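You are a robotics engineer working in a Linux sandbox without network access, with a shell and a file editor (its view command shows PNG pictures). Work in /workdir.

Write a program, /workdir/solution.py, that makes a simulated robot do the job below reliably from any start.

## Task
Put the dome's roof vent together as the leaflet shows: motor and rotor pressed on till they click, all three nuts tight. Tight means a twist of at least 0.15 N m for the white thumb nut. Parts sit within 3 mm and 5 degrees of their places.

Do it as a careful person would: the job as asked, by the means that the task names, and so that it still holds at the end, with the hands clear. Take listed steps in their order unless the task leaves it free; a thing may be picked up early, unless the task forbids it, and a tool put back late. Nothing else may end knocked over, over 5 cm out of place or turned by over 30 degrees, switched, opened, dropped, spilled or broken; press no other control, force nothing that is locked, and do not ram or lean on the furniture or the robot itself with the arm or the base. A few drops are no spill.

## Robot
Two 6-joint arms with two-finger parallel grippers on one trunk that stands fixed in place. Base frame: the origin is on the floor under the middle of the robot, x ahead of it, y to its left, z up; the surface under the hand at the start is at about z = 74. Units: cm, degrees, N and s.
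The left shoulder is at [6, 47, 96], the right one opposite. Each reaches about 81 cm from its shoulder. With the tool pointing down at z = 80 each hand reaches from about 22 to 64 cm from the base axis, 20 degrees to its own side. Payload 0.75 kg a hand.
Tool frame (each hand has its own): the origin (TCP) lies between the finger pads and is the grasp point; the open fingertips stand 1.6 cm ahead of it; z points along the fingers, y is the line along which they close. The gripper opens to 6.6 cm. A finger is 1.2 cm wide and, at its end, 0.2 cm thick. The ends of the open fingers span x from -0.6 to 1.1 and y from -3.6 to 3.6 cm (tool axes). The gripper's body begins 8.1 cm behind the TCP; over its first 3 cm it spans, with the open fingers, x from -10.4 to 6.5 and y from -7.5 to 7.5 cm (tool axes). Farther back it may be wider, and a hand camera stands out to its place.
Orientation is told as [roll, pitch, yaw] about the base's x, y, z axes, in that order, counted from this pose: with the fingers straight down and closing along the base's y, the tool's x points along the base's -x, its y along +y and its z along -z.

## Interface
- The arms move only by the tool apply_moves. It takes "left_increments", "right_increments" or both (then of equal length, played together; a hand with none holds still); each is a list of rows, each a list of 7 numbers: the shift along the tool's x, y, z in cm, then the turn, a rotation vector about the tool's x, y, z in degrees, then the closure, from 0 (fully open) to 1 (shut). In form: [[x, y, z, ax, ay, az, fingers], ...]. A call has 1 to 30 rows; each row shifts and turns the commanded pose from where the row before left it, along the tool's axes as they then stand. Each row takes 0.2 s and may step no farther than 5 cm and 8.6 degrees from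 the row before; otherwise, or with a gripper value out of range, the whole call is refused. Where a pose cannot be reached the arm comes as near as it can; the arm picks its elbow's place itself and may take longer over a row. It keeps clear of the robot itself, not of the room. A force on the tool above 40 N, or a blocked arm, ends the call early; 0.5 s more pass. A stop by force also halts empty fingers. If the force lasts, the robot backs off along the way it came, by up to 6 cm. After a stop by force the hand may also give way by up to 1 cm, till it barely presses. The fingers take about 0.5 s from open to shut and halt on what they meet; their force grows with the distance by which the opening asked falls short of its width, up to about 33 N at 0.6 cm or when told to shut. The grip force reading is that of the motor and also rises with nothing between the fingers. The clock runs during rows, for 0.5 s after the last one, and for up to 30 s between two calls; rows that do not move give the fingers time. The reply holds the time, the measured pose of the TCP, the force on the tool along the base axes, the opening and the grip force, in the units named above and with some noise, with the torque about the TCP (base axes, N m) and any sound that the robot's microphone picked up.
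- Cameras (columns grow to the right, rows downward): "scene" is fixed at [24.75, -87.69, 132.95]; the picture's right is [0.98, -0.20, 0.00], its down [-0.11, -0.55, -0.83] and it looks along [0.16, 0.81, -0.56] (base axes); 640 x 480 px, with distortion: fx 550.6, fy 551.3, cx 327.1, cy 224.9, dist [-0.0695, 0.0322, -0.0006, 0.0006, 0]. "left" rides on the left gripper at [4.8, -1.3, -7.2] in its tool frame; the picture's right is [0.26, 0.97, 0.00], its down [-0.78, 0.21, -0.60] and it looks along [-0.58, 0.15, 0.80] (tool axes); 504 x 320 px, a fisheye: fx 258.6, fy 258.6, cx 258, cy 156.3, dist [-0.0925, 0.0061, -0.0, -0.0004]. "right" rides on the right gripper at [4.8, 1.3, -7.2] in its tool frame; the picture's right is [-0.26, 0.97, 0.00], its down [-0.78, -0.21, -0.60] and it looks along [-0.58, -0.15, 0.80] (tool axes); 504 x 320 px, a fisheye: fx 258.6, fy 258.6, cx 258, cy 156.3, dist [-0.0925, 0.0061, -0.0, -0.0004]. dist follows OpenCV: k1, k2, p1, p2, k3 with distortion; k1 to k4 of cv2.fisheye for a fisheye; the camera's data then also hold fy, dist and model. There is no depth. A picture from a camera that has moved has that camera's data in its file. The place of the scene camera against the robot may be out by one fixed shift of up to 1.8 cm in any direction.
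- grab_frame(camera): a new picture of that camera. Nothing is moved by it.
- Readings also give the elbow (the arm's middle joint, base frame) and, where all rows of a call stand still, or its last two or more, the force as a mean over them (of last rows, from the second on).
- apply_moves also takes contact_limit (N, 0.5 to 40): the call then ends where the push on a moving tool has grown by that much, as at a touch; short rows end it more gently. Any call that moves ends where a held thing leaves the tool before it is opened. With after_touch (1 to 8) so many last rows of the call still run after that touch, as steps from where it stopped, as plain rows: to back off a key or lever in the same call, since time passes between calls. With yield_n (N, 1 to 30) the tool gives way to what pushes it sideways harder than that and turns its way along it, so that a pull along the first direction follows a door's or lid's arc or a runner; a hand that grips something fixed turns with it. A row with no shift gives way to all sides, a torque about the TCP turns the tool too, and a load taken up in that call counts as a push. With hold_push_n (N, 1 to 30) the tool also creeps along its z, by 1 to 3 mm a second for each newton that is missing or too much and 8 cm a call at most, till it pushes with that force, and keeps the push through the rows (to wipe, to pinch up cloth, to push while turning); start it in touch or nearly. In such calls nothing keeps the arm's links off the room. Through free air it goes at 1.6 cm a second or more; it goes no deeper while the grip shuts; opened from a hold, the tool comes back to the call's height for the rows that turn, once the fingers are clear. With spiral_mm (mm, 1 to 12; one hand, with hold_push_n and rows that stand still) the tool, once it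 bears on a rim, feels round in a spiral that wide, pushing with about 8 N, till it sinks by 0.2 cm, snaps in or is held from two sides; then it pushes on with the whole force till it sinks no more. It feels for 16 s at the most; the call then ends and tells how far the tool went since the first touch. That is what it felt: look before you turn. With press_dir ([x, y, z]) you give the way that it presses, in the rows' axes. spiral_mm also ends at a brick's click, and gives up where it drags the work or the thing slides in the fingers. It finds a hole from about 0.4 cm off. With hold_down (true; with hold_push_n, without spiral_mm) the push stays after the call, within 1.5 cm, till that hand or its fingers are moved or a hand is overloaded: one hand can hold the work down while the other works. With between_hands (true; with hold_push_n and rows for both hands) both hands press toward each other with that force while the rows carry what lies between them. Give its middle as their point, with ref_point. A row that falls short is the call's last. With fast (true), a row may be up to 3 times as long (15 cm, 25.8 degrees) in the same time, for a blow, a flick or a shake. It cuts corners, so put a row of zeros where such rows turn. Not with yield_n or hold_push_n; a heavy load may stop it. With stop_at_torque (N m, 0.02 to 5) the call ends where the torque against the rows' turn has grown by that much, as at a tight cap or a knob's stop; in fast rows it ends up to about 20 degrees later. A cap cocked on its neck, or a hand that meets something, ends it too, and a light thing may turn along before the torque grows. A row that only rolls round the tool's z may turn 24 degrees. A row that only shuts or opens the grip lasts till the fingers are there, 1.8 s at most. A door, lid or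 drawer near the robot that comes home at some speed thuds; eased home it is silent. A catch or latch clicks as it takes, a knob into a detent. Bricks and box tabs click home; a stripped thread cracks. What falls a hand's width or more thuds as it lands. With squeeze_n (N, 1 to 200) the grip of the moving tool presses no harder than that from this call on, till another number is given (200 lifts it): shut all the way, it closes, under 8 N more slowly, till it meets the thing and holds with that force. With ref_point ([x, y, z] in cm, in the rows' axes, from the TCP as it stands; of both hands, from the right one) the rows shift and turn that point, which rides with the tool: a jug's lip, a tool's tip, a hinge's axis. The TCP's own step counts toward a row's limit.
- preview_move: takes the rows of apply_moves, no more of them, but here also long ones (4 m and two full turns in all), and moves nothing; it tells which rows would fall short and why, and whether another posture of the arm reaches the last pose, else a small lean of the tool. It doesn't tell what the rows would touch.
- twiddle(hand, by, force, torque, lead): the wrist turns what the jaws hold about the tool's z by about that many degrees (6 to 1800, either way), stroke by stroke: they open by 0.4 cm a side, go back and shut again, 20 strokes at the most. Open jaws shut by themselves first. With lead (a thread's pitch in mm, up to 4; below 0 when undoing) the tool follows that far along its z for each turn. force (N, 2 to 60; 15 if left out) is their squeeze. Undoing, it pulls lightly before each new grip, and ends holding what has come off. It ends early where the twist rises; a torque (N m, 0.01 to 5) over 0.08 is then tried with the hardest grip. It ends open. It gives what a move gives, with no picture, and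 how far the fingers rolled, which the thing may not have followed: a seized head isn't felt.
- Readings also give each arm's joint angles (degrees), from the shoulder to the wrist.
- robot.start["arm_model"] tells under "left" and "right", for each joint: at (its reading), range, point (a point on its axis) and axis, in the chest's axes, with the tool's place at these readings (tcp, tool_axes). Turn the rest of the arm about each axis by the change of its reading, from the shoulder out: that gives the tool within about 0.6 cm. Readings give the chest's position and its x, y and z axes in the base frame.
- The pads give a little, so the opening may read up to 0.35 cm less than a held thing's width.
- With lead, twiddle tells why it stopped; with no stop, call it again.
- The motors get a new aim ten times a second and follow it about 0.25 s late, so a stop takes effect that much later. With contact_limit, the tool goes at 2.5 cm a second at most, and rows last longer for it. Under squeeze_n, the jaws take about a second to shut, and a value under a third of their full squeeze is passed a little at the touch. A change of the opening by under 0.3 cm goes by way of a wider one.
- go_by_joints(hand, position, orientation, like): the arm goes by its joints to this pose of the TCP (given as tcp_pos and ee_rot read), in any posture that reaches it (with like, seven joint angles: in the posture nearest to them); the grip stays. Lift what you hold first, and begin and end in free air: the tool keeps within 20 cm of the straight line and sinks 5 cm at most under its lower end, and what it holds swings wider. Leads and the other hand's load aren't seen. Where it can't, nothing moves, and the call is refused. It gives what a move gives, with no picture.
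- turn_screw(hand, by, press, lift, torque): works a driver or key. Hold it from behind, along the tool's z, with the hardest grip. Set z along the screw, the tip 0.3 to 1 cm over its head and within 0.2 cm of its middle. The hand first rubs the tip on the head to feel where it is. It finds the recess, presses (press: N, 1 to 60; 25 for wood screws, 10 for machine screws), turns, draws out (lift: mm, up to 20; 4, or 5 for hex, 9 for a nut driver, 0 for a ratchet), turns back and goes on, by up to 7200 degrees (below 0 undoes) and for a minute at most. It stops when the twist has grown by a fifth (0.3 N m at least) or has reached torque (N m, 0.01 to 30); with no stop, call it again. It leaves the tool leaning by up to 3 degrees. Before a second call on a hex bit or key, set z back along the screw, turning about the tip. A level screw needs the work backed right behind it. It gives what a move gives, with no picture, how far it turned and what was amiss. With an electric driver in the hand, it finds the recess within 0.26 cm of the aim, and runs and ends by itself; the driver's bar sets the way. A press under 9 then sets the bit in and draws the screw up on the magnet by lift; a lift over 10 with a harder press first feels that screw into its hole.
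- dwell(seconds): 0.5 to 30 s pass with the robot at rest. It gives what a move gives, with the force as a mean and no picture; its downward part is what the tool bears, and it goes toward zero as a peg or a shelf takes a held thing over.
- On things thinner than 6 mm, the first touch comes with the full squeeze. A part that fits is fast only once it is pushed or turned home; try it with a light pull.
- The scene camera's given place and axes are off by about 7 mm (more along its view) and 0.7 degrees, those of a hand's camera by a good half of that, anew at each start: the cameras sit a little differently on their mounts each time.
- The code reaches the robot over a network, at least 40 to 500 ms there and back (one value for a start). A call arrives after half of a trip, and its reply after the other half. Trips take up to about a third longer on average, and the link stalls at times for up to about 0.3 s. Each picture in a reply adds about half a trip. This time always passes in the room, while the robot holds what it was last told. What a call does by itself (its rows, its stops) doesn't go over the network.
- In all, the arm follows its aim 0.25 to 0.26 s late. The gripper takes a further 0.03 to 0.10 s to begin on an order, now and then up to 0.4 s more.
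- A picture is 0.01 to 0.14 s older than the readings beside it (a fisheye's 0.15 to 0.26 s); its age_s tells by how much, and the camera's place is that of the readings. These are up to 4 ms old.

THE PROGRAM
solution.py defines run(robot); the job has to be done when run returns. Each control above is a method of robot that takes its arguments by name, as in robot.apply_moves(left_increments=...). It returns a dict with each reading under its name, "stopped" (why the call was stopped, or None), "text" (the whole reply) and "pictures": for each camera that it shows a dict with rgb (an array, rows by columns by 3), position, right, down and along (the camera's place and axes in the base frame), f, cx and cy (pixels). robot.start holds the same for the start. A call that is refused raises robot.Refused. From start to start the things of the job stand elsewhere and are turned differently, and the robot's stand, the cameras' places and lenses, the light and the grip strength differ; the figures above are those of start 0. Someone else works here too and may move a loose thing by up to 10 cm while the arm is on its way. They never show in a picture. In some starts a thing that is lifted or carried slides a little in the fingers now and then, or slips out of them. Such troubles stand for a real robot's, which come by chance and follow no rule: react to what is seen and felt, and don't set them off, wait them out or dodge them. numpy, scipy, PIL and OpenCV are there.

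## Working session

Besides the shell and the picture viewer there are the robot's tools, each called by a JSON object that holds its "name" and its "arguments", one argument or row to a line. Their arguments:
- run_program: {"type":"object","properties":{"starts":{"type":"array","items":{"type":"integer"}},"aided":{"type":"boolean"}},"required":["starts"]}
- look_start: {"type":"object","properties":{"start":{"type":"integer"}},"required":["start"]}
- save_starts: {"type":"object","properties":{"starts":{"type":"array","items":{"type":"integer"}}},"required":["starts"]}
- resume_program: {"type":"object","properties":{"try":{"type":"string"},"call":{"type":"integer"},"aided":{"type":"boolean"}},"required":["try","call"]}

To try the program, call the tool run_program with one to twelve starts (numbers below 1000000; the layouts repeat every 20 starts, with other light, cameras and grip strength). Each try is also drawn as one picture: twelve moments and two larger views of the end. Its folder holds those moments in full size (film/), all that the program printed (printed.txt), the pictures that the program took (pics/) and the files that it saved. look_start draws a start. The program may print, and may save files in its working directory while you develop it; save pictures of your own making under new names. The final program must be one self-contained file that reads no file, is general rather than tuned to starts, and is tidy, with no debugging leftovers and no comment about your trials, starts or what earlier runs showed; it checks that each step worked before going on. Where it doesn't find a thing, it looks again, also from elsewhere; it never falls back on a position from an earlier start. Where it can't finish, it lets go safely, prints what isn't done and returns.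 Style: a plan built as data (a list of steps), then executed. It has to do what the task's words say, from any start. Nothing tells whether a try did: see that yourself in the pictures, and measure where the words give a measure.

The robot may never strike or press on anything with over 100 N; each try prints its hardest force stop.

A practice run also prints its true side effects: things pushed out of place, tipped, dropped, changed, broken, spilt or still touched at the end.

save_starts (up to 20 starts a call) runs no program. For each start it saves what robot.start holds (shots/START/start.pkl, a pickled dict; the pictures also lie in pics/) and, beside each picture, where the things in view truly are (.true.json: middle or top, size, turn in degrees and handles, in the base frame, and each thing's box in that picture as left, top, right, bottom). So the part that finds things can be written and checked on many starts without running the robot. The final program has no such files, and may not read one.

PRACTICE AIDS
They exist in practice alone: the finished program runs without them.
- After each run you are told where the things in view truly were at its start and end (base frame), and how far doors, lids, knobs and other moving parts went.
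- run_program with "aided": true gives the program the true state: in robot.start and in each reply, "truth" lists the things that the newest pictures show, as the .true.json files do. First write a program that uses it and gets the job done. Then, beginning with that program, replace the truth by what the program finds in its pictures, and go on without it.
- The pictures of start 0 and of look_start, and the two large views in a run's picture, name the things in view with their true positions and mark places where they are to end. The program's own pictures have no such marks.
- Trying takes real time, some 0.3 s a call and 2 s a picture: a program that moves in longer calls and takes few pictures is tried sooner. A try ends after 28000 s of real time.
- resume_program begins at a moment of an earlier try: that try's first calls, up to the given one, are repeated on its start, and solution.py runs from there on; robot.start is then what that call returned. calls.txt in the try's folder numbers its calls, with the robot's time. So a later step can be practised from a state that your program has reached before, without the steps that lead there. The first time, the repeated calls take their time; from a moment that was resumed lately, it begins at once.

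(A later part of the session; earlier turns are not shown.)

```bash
            _, yaw, tilt = self.approach(self.right, part, place)
            if tilt <= part.most_tilt and self.right.reaches(pinch(part, place, yaw, tilt)):
                self.take(self.right, part, place)
            else:
                hand = min(self.right, self.left, key=lambda hand: self.approach(hand, part, place))
                self.take(hand, part, place)
                self.put_down(hand)

    def take(self, hand, part, place):
        cost, yaw, tilt = self.approach(hand, part, place)
        self.forget(part, place)
        if cost == np.inf:
            raise Trouble(f"the {part.name} lies out of reach")
        self.make_room_for(hand)
        hand.opening = part.opening
        self.travel(hand, shifted(pinch(part, place, yaw, tilt), 6 * UP))
        seen = [where for where in self.notice(hand.look(), [part], [place[:3, 3]]) if apart(where, place) < 2.5]
        if not seen:
            raise Trouble(f"the {part.name} was no longer where it had been seen")
        place = seen[0]
        self.forget(part, place)
        while tilt < 50 and not hand.reaches(pinch(part, place, yaw, tilt)):
            tilt += 1
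        for lift, within in ((2.2, 0.2), (0, 0.1), (0, 0.1)):
            hand.settle(shifted(pinch(part, place, yaw, tilt), lift * UP), within, 1.5 * within)
            fit = track(Sight(hand.look(), part.shape), place, part.spread(0.6, 2), 16)
            if fit.score < 0.8 * part.least or apart(fit.place, place) > 1:
                raise Trouble(f"the {part.name} was lost from sight as the hand came down")
            place = fit.place
            miss = gap(pinch(part, place, yaw, tilt), hand.tool)
            if norm(miss[:2]) < 0.2 and abs(miss[2]) < 0.25:
                break
        hand.grip(0)
        if abs(hand.width - part.width) > min(0.35, 0.6 * part.width):
            raise Trouble(f"the fingers did not close on the {part.name}")
        hand.load, hand.grasp = part, inverse(hand.tool) @ place
        self.check_load(hand, hand.look())

    def check_load(self, hand, picture):
        """Measures how the part sits in the fingers now; gives its pose."""
        part, sight = hand.load, Sight(picture, hand.load.shape)
        fit = Fit([sight], hand.tool @ hand.grasp, part.spread(0.15, 1), (4, 3, 2, 2))
        slid = track(sight, hand.tool @ hand.grasp, part.spread(0.6, 6), 24, (10, 7, 5, 3, 2, 2))
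        if slid.score > fit.score + 0.08:
            fit = slid
        if fit.score < 0.4:
            raise Trouble(f"the {part.name} was not seen to sit well in the fingers")
        hand.grasp = inverse(hand.tool) @ fit.place
        return fit.place

    def holding_at(self, hand, position, yaw):
        """The tool's pose, turned to yaw, in which its load stands upright at a position."""
        axes = hand.grasp[:3, :3].T
        return pose(position, turn([0, 0, yaw + 90 - bearing(axes[:, 1])])) @ inverse(hand.grasp)

    def put_down(self, hand):
        """Stands the held part on a free spot that the right hand reaches well."""
        part, bulk = hand.load, hand.bulk(hand.load.opening)

        def cost(place):
            tool = self.holding_at(hand, place[:3, 3], hand.facing(place))
            again = shifted(pinch(part, place, self.right.facing(place), part.most_tilt), 2 * heading(self.right.facing(place)))
            crowding = sum(min(self.crowding(apply(tool, bulk), margin), 1) for margin in (-0.8, 0, 1, 2))
            return 1000 * (not hand.reaches(tool)) + 100 * (not self.right.reaches(again)) + 50 * crowding + apart(place, hand.tool)
        spots = [spot[:2, 3] for spot in self.spots]
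        place = min((pose([*(one + share * (other - one)), TABLE]) for one in spots for other in spots for share in (0.25, 0.5)), key=cost)
        tool = self.holding_at(hand, place[:3, 3], hand.facing(place))
        self.travel(hand, shifted(tool, 2 * UP))
        hand.settle(shifted(tool, 1.0 * UP), 0.3, 0.3)
        self.touch_down(hand, 2.5)
        place = upright(hand.tool @ hand.grasp)
        self.let_go(hand, 5)
        self.loose.append((part, place))

    def touch_down(self, hand, farthest):
        """Lowers a hand until something bears it."""
        start = hand.tool[2, 3]
        for lowered in np.arange(0.3, farthest + 0.5, 0.3):
            hand.bear(0.3 * STIFFNESS)
            if lowered - (start - hand.tool[2, 3]) > 0.45:
                return

    def let_go(self, hand, lift):
        """Opens the fingers a little where they are, and draws them off."""
        hand.move(hand.tool, free=False)
        hand.grip(min(hand.width + 1.4, FULL_WIDTH))
        hand.move(shifted(hand.tool, 2 * UP), shifted(hand.tool, lift * UP), step=1.5)

    # fitting

    def gauge(self):
        """Looks at the held part and the vent together; gives the part's pose in the vent's frame."""
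        hand = self.right
        picture = hand.look()
        held = self.check_load(hand, picture)
        if hand.load is HOOD:
            self.site = held @ inverse(self.side_view(inverse(self.site) @ held))
        else:
            fit = track(Sight(picture, self.vent, covers=[(hand.load.shape, held)]), upright(self.site), [1, 1, 0.5, 1, 1, 3], 24)
            if fit.score < 0.42:
                raise Trouble("the housing was not seen where it had stood")
            self.site = hand.level(fit.place)
        return inverse(self.site) @ hand.tool @ hand.grasp

    def stand_by(self):
        """Brings the left camera to where it sees under the hood, which hides the studs from the right one."""
        hand, yaw = self.left, self.left.facing(self.site)
        beside = (pose(self.site[:3, 3] + 10 * UP - back * heading(yaw - 10), hand_axes(yaw - 15, 25)) for back in range(15, 40))
        hand.opening = FULL_WIDTH
        self.travel(hand, next(filter(hand.reaches, beside)))
        self.site_from_left = upright(self.site)

    def side_view(self, guess):
        """The hood's pose in the vent's frame as the left camera sees it."""
        picture, spread, reaches = self.left.look(), [1.5, 1.5, 1.5, 4, 4, 4], (10, 7, 5, 3, 2, 2)
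        hood = track(Sight(picture, HOOD.shape), self.site_from_left @ guess, spread, 40, reaches)
        below = Sight(picture, WITH_SCREEN, covers=[(HOOD.shape, hood.place)])
        vent = max((track(below, start, spread, 24) for start in (self.site_from_left, hood.place @ inverse(guess))), key=lambda fit: fit.score)
        if hood.score < HOOD.least or vent.score < 0.5:
            raise Trouble("the hood and the housing were not both seen from the side")
        self.site_from_left = self.left.level(vent.place)
        return inverse(vent.place) @ hood.place

    def over(self, spot, z, yaw):
        """The right tool's pose that has its load at height z over a spot of the vent, the hand turned to about yaw."""
        hand = self.right
        tool = self.holding_at(hand, apply(self.site, spot + z * UP), yaw)
        if hand.load is HOOD:
            thirds = round(bearing((inverse(self.site) @ tool @ hand.grasp)[:3, 0]) / 120)
            return self.site @ pose(z * UP, turn([0, 0, 120 * thirds])) @ inverse(hand.grasp)
        if hand.load is NUT:
            return pose(apply(self.site, spot + z * UP), hand_axes(yaw)) @ pose(-hand.grasp[:3, 3])
        return tool

    def insert(self, spot, yaw, depth):
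        """Lowers the held part till it is in by depth; where it lands on an edge, lifts it and aims anew."""
        hand, part = self.right, self.right.load
        self.gauge()
        hand.settle(self.over(spot, part.entry + 1.2, yaw), 0.2, 0.3)
        for attempt in range(8):
            aim = spot + 0.05 * np.sqrt(max(attempt - 1, 0)) * heading(137 * attempt)
            for _ in range(4):
                miss = self.gauge()[:3, 3] - aim - (part.entry + 0.4) * UP
                if norm(miss[:2]) < 0.1 and abs(miss[2]) < 0.25:
                    break
                hand.settle(self.over(aim, part.entry + 0.4, yaw), 0.05)
            target = self.over(aim, part.entry - depth - 0.25, yaw)
            hand.trim(target, gap(target, hand.tool)[2], free=False)
            sits = self.gauge()
            if sits[2, 3] < part.entry - 0.5 * depth and norm(sits[:2, 3] - spot[:2]) < 0.25:
                return sits
            hand.move(self.over(spot, part.entry + 1.0, yaw), step=1)
        raise Trouble(f"the {part.name} did not go in")

    def sits(self, part):
        """The pose, in the vent's frame, of a part that has been let go of on it; None if it is not seen."""
        if part is HOOD:
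            return self.side_view(pose(HOOD.seat * UP))
        picture = self.right.look()
        fit = recognise(Sight(picture, part.shape, covers=[(self.vent, self.site)]), apply(self.site, part.seat * UP), part.period)
        vent = track(Sight(picture, self.vent, covers=[(part.shape, fit.place)]), self.site, [1, 1, 0.5, 1, 1, 3], 16)
        if fit.score < 0.4 or vent.score < 0.42:
            return None
        self.site = self.right.level(vent.place)
        return inverse(vent.place) @ fit.place

    def press_home(self, top, yaw):
        """Presses on the middle of the vent with the fingertips, harder and harder, till it clicks."""
        hand = self.right

        def fingertips(z):
            return pose(apply(self.site, z * UP), hand_axes(yaw)) @ pose([-PAD_MIDDLE, 0, -FINGER_TIP])
        hand.opening = 1.1
        hand.settle(fingertips(top + 1.6), 0.15, 0.3)
        hand.settle(fingertips(top + 0.6), 0.08)
        hand.trim(fingertips(top), gap(fingertips(top), hand.tool)[2], free=False)
        self.bear_till_click()
        hand.move(hand.tool, shifted(hand.tool, 4 * UP), step=1.5)
        hand.grip(4.5)

    def bear_till_click(self):
        for _ in range(6):
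            if self.right.clicks <= 0:
                self.right.bear(5)

    def mount(self, part, top, built):
        """Puts a part on the middle of the vent; one with a top to press on is pressed till it clicks."""
        hand = self.right
        self.fetch(part)
        yaw = hand.facing(self.site) + wrap(bearing(self.site[:3, 0]) + 30 - hand.facing(self.site), 120)
        if part is HOOD:
            yaw = hand.facing(self.site) + 25
        self.travel(hand, self.over(np.zeros(3), STUD_TOP + 2, yaw))
        if part is HOOD:
            self.stand_by()
        hand.clicks = 0
        sits = self.insert(np.zeros(3), yaw, 0.25 if part is MOTOR else 0.6)
        if part is MOTOR:
            self.bear_till_click()
        else:
            hand.bear(STIFFNESS * max(sits[2, 3] - part.seat, 0))
        self.let_go(hand, 4)
        sits = self.sits(part)
        if top and sits is not None and hand.clicks <= 0:
            self.press_home(sits[2, 3] + top, yaw)
            sits = self.sits(part)
        if sits is None or norm(sits[:3, 3] - part.seat * UP) > 0.35 or lean_of(sits) > 4:
            raise Trouble(f"the {part.name} was not seen in its seat")
        if top and hand.clicks <= 0:
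            raise Trouble(f"the {part.name} did not click")
        self.vent = built
        self.wanted.remove(part)

    # nuts

    def stroke_start(self, stud):
        """The hand's yaw over a stud from which the wrist can roll farthest clockwise."""
        return self.right.facing(self.site @ pose(STUDS[stud])) + STROKE / 2

    def nut_height(self, stud):
        return NUT.seat + THREAD_PITCH * max(THREAD_TURNS - self.turned[stud] / 360, 0)

    def start_nut(self, stud):
        """Sets a nut on a stud and gives it its first turn."""
        hand = self.right
        self.fetch(NUT)
        self.travel(hand, self.over(STUDS[stud], STUD_TOP + 2, self.stroke_start(stud) - STROKE / 2))
        self.gauge()
        hand.roll(-STROKE / 2 - hand.joints[5])
        self.insert(STUDS[stud], self.stroke_start(stud), 0.28)
        hand.roll(STROKE / 2 - hand.joints[5], 15)
        sits = self.gauge()
        if norm(sits[:2, 3] - STUDS[stud][:2]) > 0.25 or sits[2, 3] > STUD_TOP - 0.15:
            raise Trouble("the nut did not catch the thread")
        self.turned[stud] = STROKE

    def regrip_nut(self, stud):
        """Lets go of the nut, rolls the wrist back and grips it again."""
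        hand = self.right
        hand.move(hand.tool, free=False)
        hand.grip(4.2)
        hand.roll(-STROKE / 2 - hand.joints[5])
        for _ in range(3):
            picture, on_stud = hand.look(), pose(STUDS[stud] + self.nut_height(stud) * UP)
            vent = track(Sight(picture, self.vent, covers=[(NUT.shape, self.site @ on_stud)]), self.site, [1, 1, 0.5, 1, 1, 5], 16)
            nut = Fit([Sight(picture, NUT.shape)], vent.place @ on_stud, NUT.spread(0.1, 0.5))
            if vent.score < 0.42 or nut.score < 0.35:
                raise Trouble("the nut was not seen on its stud")
            self.site = hand.level(vent.place)
            target = pinch(NUT, upright(self.site @ on_stud), self.stroke_start(stud), 0)
            far = norm(gap(target, hand.tool)[:3]) > 0.7
            hand.settle(target, 0.15)
            if not far:
                break
        hand.grip(0)
        if abs(hand.width - NUT.width) > 0.3:
            raise Trouble("the fingers did not close on the nut")
        hand.load, hand.grasp = NUT, inverse(hand.tool) @ self.site @ on_stud
        hand.grasp[1, 3] = 0

    def run_down(self, stud):
        """Spins a nut down its thread until it is nearly home."""
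        hand = self.right
        while self.turned[stud] + STROKE < 360 * THREAD_TURNS - 90:
            self.regrip_nut(stud)
            before = hand.joints[5]
            hand.roll(STROKE / 2 - before)
            self.turned[stud] += hand.joints[5] - before

    def tighten(self, stud):
        """Turns a nut slowly till it is tight, bearing down so that the housing does not turn with it."""
        hand = self.right
        for _ in range(4):
            self.regrip_nut(stud)
            before = hand.joints[5]
            hand.bear(19)
            hand.roll(max(360 * THREAD_TURNS - 70 - self.turned[stud], 1), 10, stop_at_torque=0.2)
            while hand.joints[5] < STROKE / 2 - 15:
                hand.roll(STROKE / 2 - 10 - hand.joints[5], 3, stop_at_torque=0.15)
                hand.move(hand.tool, free=False)
                hand.bear(19)
                for _ in range(8):
                    hand.roll(1.0)
                    if hand.twist > TIGHT and hand.call("dwell", seconds=0.5) and hand.twist > TIGHT - 0.04:
                        self.let_go(hand, 5)
                        hand.roll(-hand.joints[5])
                        return
            self.turned[stud] += hand.joints[5] - before
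        raise Trouble("the nut did not come tight")

    def fasten(self, stud):
        self.start_nut(stud)
        self.run_down(stud)
        self.tighten(stud)

    # when things go wrong

    def recover(self):
        """Leaves both hands empty and above everything."""
        for hand in (self.left, self.right):
            if hand.load:
                hand.move(shifted(hand.tool, 3 * UP), step=1)
            elif hand.tool[2, 3] < TABLE + 12:
                self.let_go(hand, 5)
            if abs(hand.joints[5]) > 90:
                hand.roll(-hand.joints[5])
            if hand.load:
                self.make_room_for(hand)
                self.put_down(hand)

    def withdraw(self):
        self.recover()
        self.rest(self.left)
        self.rest(self.right)


PLAN = [
    ("find the housing and the parts", Job.survey, ()),
    ("press the motor into its cup till it clicks", Job.mount, (MOTOR, MOTOR_TOP, WITH_MOTOR)),
    ("press the rotor onto the shaft till it clicks", Job.mount, (ROTOR, HUB_TOP, WITH_ROTOR)),
    ("set the screen on its ledge", Job.mount, (SCREEN, None, WITH_SCREEN)),
    ("set the hood on the studs", Job.mount, (HOOD, None, WITH_HOOD)),
    ("screw the first nut tight", Job.fasten, (2,)),
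    ("screw the second nut tight", Job.fasten, (1,)),
    ("screw the third nut tight", Job.fasten, (0,)),
    ("take the hands clear", Job.withdraw, ()),
]
ATTEMPTS = 6


def carry_out(job, name, action, arguments):
    """Tries a step until it has worked; tells whether it did."""
    for attempt in range(ATTEMPTS):
        try:
            if attempt:
                job.recover()
                job.find_vent()
            action(job, *arguments)
            return True
        except Trouble as trouble:
            print(f"{name}: {trouble}")
    return False


def run(robot):
    job = Job(robot)
    for index, step in enumerate(PLAN):
        if not carry_out(job, *step):
            print("Not done: " + "; ".join(name for name, _, _ in PLAN[index:]))
            carry_out(job, *PLAN[-1])
            return
    print("The vent is put together.")
E
python3 - <<'E'
s=open('/workdir/src/d_parts.py').read()
s=s.replace('''    seat: float = 0.0      # height at which it belongs
''','''    seat: float = 0.0      # height at which it belongs

    def spread(self, shift, angle):
        """The likely error of its pose, for a fit."""
        return [shift, shift, shift, angle, angle, 2 * angle if self.period else 0.1]
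''')
s=s.replace('''def track(sight, guess, spread, reach):''','''def track(sight, guess, spread, reach, reaches=(6, 4, 3, 2, 2)):''').replace('''    starts = [guess, sweep(sight, guess, reach)[1]] if reach else [guess]
    return max((Fit([sight], start, spread, expected=guess)''','''    starts = [guess, sweep(sight, guess, reach)[1]]
    return max((Fit([sight], start, spread, reaches, guess)''').replace('hold=(-0.25, 0, 0.45), entry','hold=(-0.1, 0, 0.5), most_tilt=2, entry')
open('/workdir/src/d_parts.py','w').write(s)
E
cat > dev/spy.py <<'E'


import pickle, sys, time, traceback, os
np.set_printoptions(precision=2, suppress=True, linewidth=250)
LOG = []; ABORT = True; SPY = [None]; MAXTROUBLE = 99
def desc(T): return 'None' if T is None else '%s y%.1f t%s' % (T[:3, 3], bearing(T[:3, 0]), np.degrees(T[:2, 2]).round(1))
class Spy:
    def __init__(self, robot):
        self._r = robot; self.Refused = robot.Refused; self.start = dict(robot.start); self.n = 0
        self.truth = robot.start.get('truth'); self.t = 0
        self.f = open('moves.txt', 'w'); SPY[0] = self
    def __getattr__(self, name):
        if name.startswith('__'): raise AttributeError(name)
        def call(**k):
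            r = getattr(self._r, name)(**k); self.n += 1
            self.truth = r.get('truth', self.truth); self.t = r.get('t', self.t)
            if name != 'grab_frame' and 't' in r:
                s = 'left' if 'left_increments' in k or k.get('hand') == 'left' else 'right'
                extra = {a: b for a, b in r.items() if not a.startswith(('left_', 'right_', 'chest', 'stopped in', 'stops so far', 'left joints', 'right joints')) and a not in ('t', 'text', 'pictures', 'truth') and b is not None}
                st = [f.name for f in traceback.extract_stack() if f.name not in ('call', 'play', 'send', 'follow', 'wrapper')][-3:]
                print(self.n, r['t'], '/'.join(st), s[0], *['%s=%s' % (a[-4:], len(b) if 'incr' in a else np.round(b, 2)) for a, b in k.items()], r[s + '_tcp_pos'], r[s + '_ee_rot'], 'F', r[s + '_ft_force'], 'T', r[s + '_torque'], 'w', r[s + '_width'], r[s + '_gripper_force'], extra or '', file=self.f, flush=True)
                if extra: print('   !', self.n, r['t'], name, extra)
                if ABORT and any(w in str(extra) for w in ('other arm', 'leant', 'blocked')): raise RuntimeError('abort')
            elif r.get('heard'): print('   !', self.n, name, r['heard'])
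            return r
        return call
    def true(self, word):
        return [t for t in self.truth or [] if word in t['name']]
    def tell(self, *words):
        return ' | '.join('%s %s y%g t%g' % (t['name'].split()[-1], t['centre'], t['yaw'], t['tilt']) for w in words for t in self.true(w))
_look = Hand.look
def look(self):
    p = _look(self)
    LOG.append(dict(n=self.robot.n, side=self.side, rgb=p.rgb.astype(np.uint8), camera=p.camera.copy(), mount=self.mount.copy(), width=self.width, truth=self.robot.truth,
                    load=self.load and self.load.name, grasp=self.grasp.copy(), site=JOB[0].site, site_left=JOB[0].site_from_left, wanted=[w.name for w in JOB[0].wanted], turned=dict(JOB[0].turned),
                    lens=(p.focal, p.middle, p.dist), where=[f.name for f in traceback.extract_stack() if f.name != 'wrapper'][-7:-1]))
    return p
Hand.look = look
JOB = [None]
_track = track
def track(sight, guess, *a):
    f = _track(sight, guess, *a); SC.append('%.2f/%d' % (f.score, f.count)); return f
_recognise = recognise
def recognise(*a, **k):
    f = _recognise(*a, **k)
    if f.score > .5: SC.append('r%.2f' % f.score)
    return f
SC = []
def short(x):
    if isinstance(x, Part): return x.name
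    if isinstance(x, Hand): return x.side
    if isinstance(x, np.ndarray): return desc(x) if x.shape == (4, 4) else str(x)
    if isinstance(x, (list, tuple)): return '[' + ', '.join(map(short, x)) + ']'
    if isinstance(x, float): return '%.2f' % x
    return str(x) if isinstance(x, (int, str, bool, np.bool_)) else ''
def watch(name, before=False):
    fn = getattr(Job, name, None)
    if not fn: return
    def wrapper(self, *a, **k):
        spy = SPY[0]
        if before: print('>', spy.n, spy.t, name, *map(short, a)); return fn(self, *a, **k)
        SC.clear(); r = 'RAISED'
        try:
            r = fn(self, *a, **k); return r
        finally:
            R = self.right; w = R.load.name if R.load else next((x.name for x in a if isinstance(x, Part)), 'nut')
            tr = ' | '.join('%s y%g t%g' % (t['centre'], t['yaw'], t['tilt']) for t in spy.true(w) + spy.true('housing') if 'nut' not in t['name'] or min(norm(t['centre'][:2] - h.tool[:2, 3]) for h in (R, self.left)) < 4)
            print('  ', spy.n, name, short(r), ' '.join(SC), 'G %s %s' % (R.grasp[:3, 3], np.degrees(R.grasp[:2, 2]).round(1)) if R.load else '', 'TRUE ' + tr if tr and name != 'notice' else '', 'b%s' % R.bias[1:5].round(1) if name == 'overlook' else '')
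    setattr(Job, name, wrapper)
for _n in ('gauge', 'overlook', 'notice', 'sits', 'regrip_nut', 'take', 'see_nut', 'inspect'): watch(_n)
for _n in ('take', 'put_down', 'insert', 'press_home', 'start_nut', 'run_down', 'tighten', 'recover', 'stand_by', 'let_go', 'set_upright'): watch(_n, True)
PARTS = {p.name: p for p in (HOUSING, MOTOR, ROTOR, SCREEN, HOOD, NUT)}
SHAPES = [HOUSING.shape, WITH_MOTOR, WITH_ROTOR, WITH_SCREEN, WITH_HOOD]
class Pk(pickle.Pickler):
    def persistent_id(self, o):
        if isinstance(o, Part): return o.name
        if isinstance(o, Shape): return SHAPES.index(o)
class Upk(pickle.Unpickler):
    def persistent_load(self, i): return PARTS[i] if isinstance(i, str) else SHAPES[i]
def checkpoint(job, tag):
    d = {k: v for k, v in job.__dict__.items() if k not in ('left', 'right')}
    for h in (job.left, job.right): d[h.side] = {k: v for k, v in h.__dict__.items() if k not in ('robot', 'arm')}
    d['n'] = SPY[0].n; d['model'] = SPY[0].start['arm_model']
    with open('ck%s.pkl' % tag, 'wb') as f: Pk(f).dump(d)
    print('CHECK', tag, SPY[0].n, 't', SPY[0].t, 'real %.0f' % (time.time() - T0), 'lag', job.right.lag.ravel().round(1))
RESUME = None; T0 = time.time(); LAST = 99
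_init = Job.__init__
def init(self, robot):
    _init(self, robot); JOB[0] = self
    print([(h.calibrated, h.mount[:3, 3]) for h in (self.right, self.left)])
    if RESUME:
        d = Upk(open('/workdir/runs/%s/ck%d.pkl' % RESUME, 'rb')).load()
        for h in (self.left, self.right): h.__dict__.update(d.pop(h.side))
        robot.n = d.pop('n') + 3; d.pop('model'); self.__dict__.update(d)
Job.__init__ = init
_carry = carry_out
def carry_out(job, name, *a):
    i = [s[0] for s in PLAN].index(name)
    if RESUME and i < RESUME[1] or i > LAST: return True
    checkpoint(job, i); print('==', name)
    return _carry(job, name, *a)
def spied(main):
    def run(robot):
        spy = Spy(robot)
        if RESUME:
            spy.start = dict(robot.dwell(seconds=0.5))
            spy.start['arm_model'] = Upk(open('/workdir/runs/%s/ck%d.pkl' % RESUME, 'rb')).load()['model']
            spy.start['pictures'] = {c: robot.grab_frame(camera=c)['pictures'][c] for c in ('left', 'right')}
        out = sys.stdout; sys.stdout = open('out.txt', 'w', buffering=1)
        try:
            main(spy)
        except Exception:
            traceback.print_exc(file=sys.stdout); traceback.print_exc(file=out)
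        finally:
            sys.stdout = out
            for r in LOG: r['png'] = cv2.imencode('.png', r.pop('rgb'))[1]
            pickle.dump(LOG, open('log.pkl', 'wb'))
            print(''.join([l[:130] for l in open('out.txt') if l[0].isalpha() and not l.startswith('CHECK')][-8:]), 'real %.0f cpu %.0f' % (time.time() - T0, time.process_time()))
    return run
run = spied(run)
E
python3 - <<'E'
s=open('/workdir/dev/dims.py').read()
s=s.replace("def log(run): return pickle.load(open(glob.glob('/workdir/runs/%s*'%run)[0]+'/log.pkl','rb'))","""def log(run):
    L=pickle.load(open(sorted(glob.glob('/workdir/runs/%s*'%run))[0]+'/log.pkl','rb'))
    for r in L:
        if 'png' in r: r['rgb']=cv2.imdecode(r.pop('png'),1)
    return L""")
s=s.replace("    h=_H[r['side']]","    if 'lens' in r: P.focal,P.middle,P.dist=r['lens']\n    h=_H[r['side']]")
open('/workdir/dev/dims.py','w').write(s)
s=open('/workdir/dev/show.py').read()
s=s.replace("run=glob.glob('/workdir/runs/%s*'%sys.argv[1])[0]\nL=pickle.load(open(run+'/log.pkl','rb'))","L=log(sys.argv[1])")
open('/workdir/dev/show.py','w').write(s)
E
echo "ATTEMPTS = 3" > dev/opt.py; python3 dev/build.py spy.py opt.py; df -h /workdir | tail -1; du -sh runs; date
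```

```text
/dev/vda        252G  2.1G   80G   3% /
560M	runs
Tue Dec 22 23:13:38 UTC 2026
```

{"name": "run_program", "arguments": {
  "starts": [0,2],
  "aided": true
}}

```text
start 0: the program ran to its end; ended at 223 s after 165 calls; force stops 0; side effects: none; picture: runs/022_start0/film.png
truly, at the start (base frame, cm): vent housing middle [48.2, -14.2, 77.8], turned -90.0 degrees; insect screen middle [51.8, -35.2, 75.4], turned -86.0 degrees; solar hood middle [50.7, 5.8, 75.0], turned -90.0 degrees; fan motor middle [29.8, -17.8, 75.7], turned -105.0 degrees; fan rotor middle [36.7, -31.1, 75.0], turned -90.0 degrees; white thumb nut middle [29.5, 3.2, 74.8], turned -123.0 degrees; white thumb nut middle [28.7, -9.0, 74.8], turned -67.0 degrees; white thumb nut middle [34.9, -5.3, 74.8], turned -82.0 degrees; brass post middle [35.7, -59.2, 79.8], turned -90.0 degrees; brass post middle [40.7, -59.2, 79.8], turned -90.0 degrees; green mosaic pane middle [54.7, -52.9, 79.4], turned 0.0 degrees; yellow mosaic pane middle [54.7, -56.5, 79.4], turned 0.0 degrees; vent leaflet middle [72.0, -31.2, 87.3], turned -90.0 degrees; brass post middle [35.7, -64.2, 79.8], turned -90.0 degrees; brass post middle [40.7, -64.2, 79.8], turned -90.0 degrees; purple mosaic pane middle [54.7, -60.1, 79.4], turned 0.0 degrees
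truly, at the end (base frame, cm): vent housing middle [48.1, -14.2, 77.8], turned -90.0 degrees; insect screen middle [51.8, -35.2, 75.4], turned -86.0 degrees; solar hood middle [50.7, 5.8, 75.0], turned -90.0 degrees; fan motor middle [48.1, -14.2, 76.5], turned -135.0 degrees; fan rotor middle [48.1, -14.1, 78.3], turned -92.0 degrees; white thumb nut middle [29.5, 3.2, 74.8], turned -123.0 degrees; white thumb nut middle [28.7, -9.0, 74.8], turned -67.0 degrees; white thumb nut middle [34.9, -5.3, 74.8], turned -82.0 degrees; brass post middle [35.7, -59.2, 79.8], turned -90.0 degrees; brass post middle [40.7, -59.2, 79.8], turned -90.0 degrees; brass post middle [35.7, -64.2, 79.8], turned -90.0 degrees; brass post middle [40.7, -64.2, 79.8], turned -90.0 degrees; green mosaic pane middle [54.7, -52.9, 79.4], turned 0.0 degrees; yellow mosaic pane middle [54.7, -56.5, 79.4], turned 0.0 degrees; post holder middle [38.2, -64.2, 74.9], turned -90.0 degrees; brass post middle [35.7, -69.2, 79.8], turned -90.0 degrees
truly, parts that move: dome door turns from 0 (shut) to 95 (open) degrees: 0 at the start, 0 to 0 on the way, 0 at the end
press the motor into its cup till it clicks: the motor left the fingers
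press the rotor onto the shaft till it clicks: the housing was not seen where it had stood
press the rotor onto the shaft till it clicks: the housing was not seen where it had stood
set the screen on its ledge: the screen was no longer where it had been seen
set the screen on its ledge: the screen was no longer where it had been seen
set the screen on its ledge: the screen was no longer where it had been seen
Not done: set the screen on its ledge; set the hood on the studs; screw the first nut tight; screw the second nut tight; screw the real 291 cpu 9

start 2: the program ran to its end; ended at 122 s after 86 calls; force stops 0; side effects: none; picture: runs/022_start2/film.png
truly, at the start (base frame, cm): vent housing middle [47.8, -12.7, 77.8], turned -93.0 degrees; insect screen middle [52.7, -32.2, 75.4], turned -90.0 degrees; solar hood middle [50.7, 5.8, 75.0], turned -90.0 degrees; fan motor middle [28.5, -20.3, 75.7], turned -94.0 degrees; fan rotor middle [39.4, -36.2, 75.0], turned -76.0 degrees; white thumb nut middle [35.6, 9.3, 74.8], turned -68.0 degrees; white thumb nut middle [30.3, 2.8, 74.8], turned -95.0 degrees; white thumb nut middle [31.7, -6.0, 74.8], turned -105.0 degrees; brass post middle [35.7, -59.2, 79.8], turned -90.0 degrees; brass post middle [40.7, -59.2, 79.8], turned -90.0 degrees; green mosaic pane middle [54.7, -52.9, 79.4], turned 0.0 degrees; vent leaflet middle [72.0, -31.2, 87.3], turned -90.0 degrees; yellow mosaic pane middle [54.7, -56.5, 79.4], turned 0.0 degrees
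truly, at the end (base frame, cm): vent housing middle [47.8, -12.7, 77.8], turned -94.0 degrees; insect screen middle [52.7, -32.2, 75.4], turned -90.0 degrees; solar hood middle [50.7, 5.8, 75.0], turned -90.0 degrees; fan motor middle [47.8, -12.7, 76.5], turned -120.0 degrees; fan rotor middle [39.4, -36.2, 75.0], turned -76.0 degrees; white thumb nut middle [35.6, 9.3, 74.8], turned -68.0 degrees; white thumb nut middle [30.3, 2.8, 74.8], turned -95.0 degrees; white thumb nut middle [31.7, -6.0, 74.8], turned -105.0 degrees; brass post middle [35.7, -59.2, 79.8], turned -90.0 degrees; brass post middle [40.7, -59.2, 79.8], turned -90.0 degrees; brass post middle [35.7, -64.2, 79.8], turned -90.0 degrees; brass post middle [40.7, -64.2, 79.8], turned -90.0 degrees; green mosaic pane middle [54.7, -52.9, 79.4], turned 0.0 degrees; yellow mosaic pane middle [54.7, -56.5, 79.4], turned 0.0 degrees; post holder middle [38.2, -64.2, 74.9], turned -90.0 degrees; brass post middle [35.7, -69.2, 79.8], turned -90.0 degrees
truly, parts that move: dome door turns from 0 (shut) to 95 (open) degrees: 0 at the start, 0 to 0 on the way, 0 at the end
press the motor into its cup till it clicks: the motor was not seen in its seat
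press the motor into its cup till it clicks: the motor was no longer where it had been seen
press the motor into its cup till it clicks: no motor was found
Not done: press the motor into its cup till it clicks; press the rotor onto the shaft till it clicks; set the screen on its ledge; real 162 cpu 15
```

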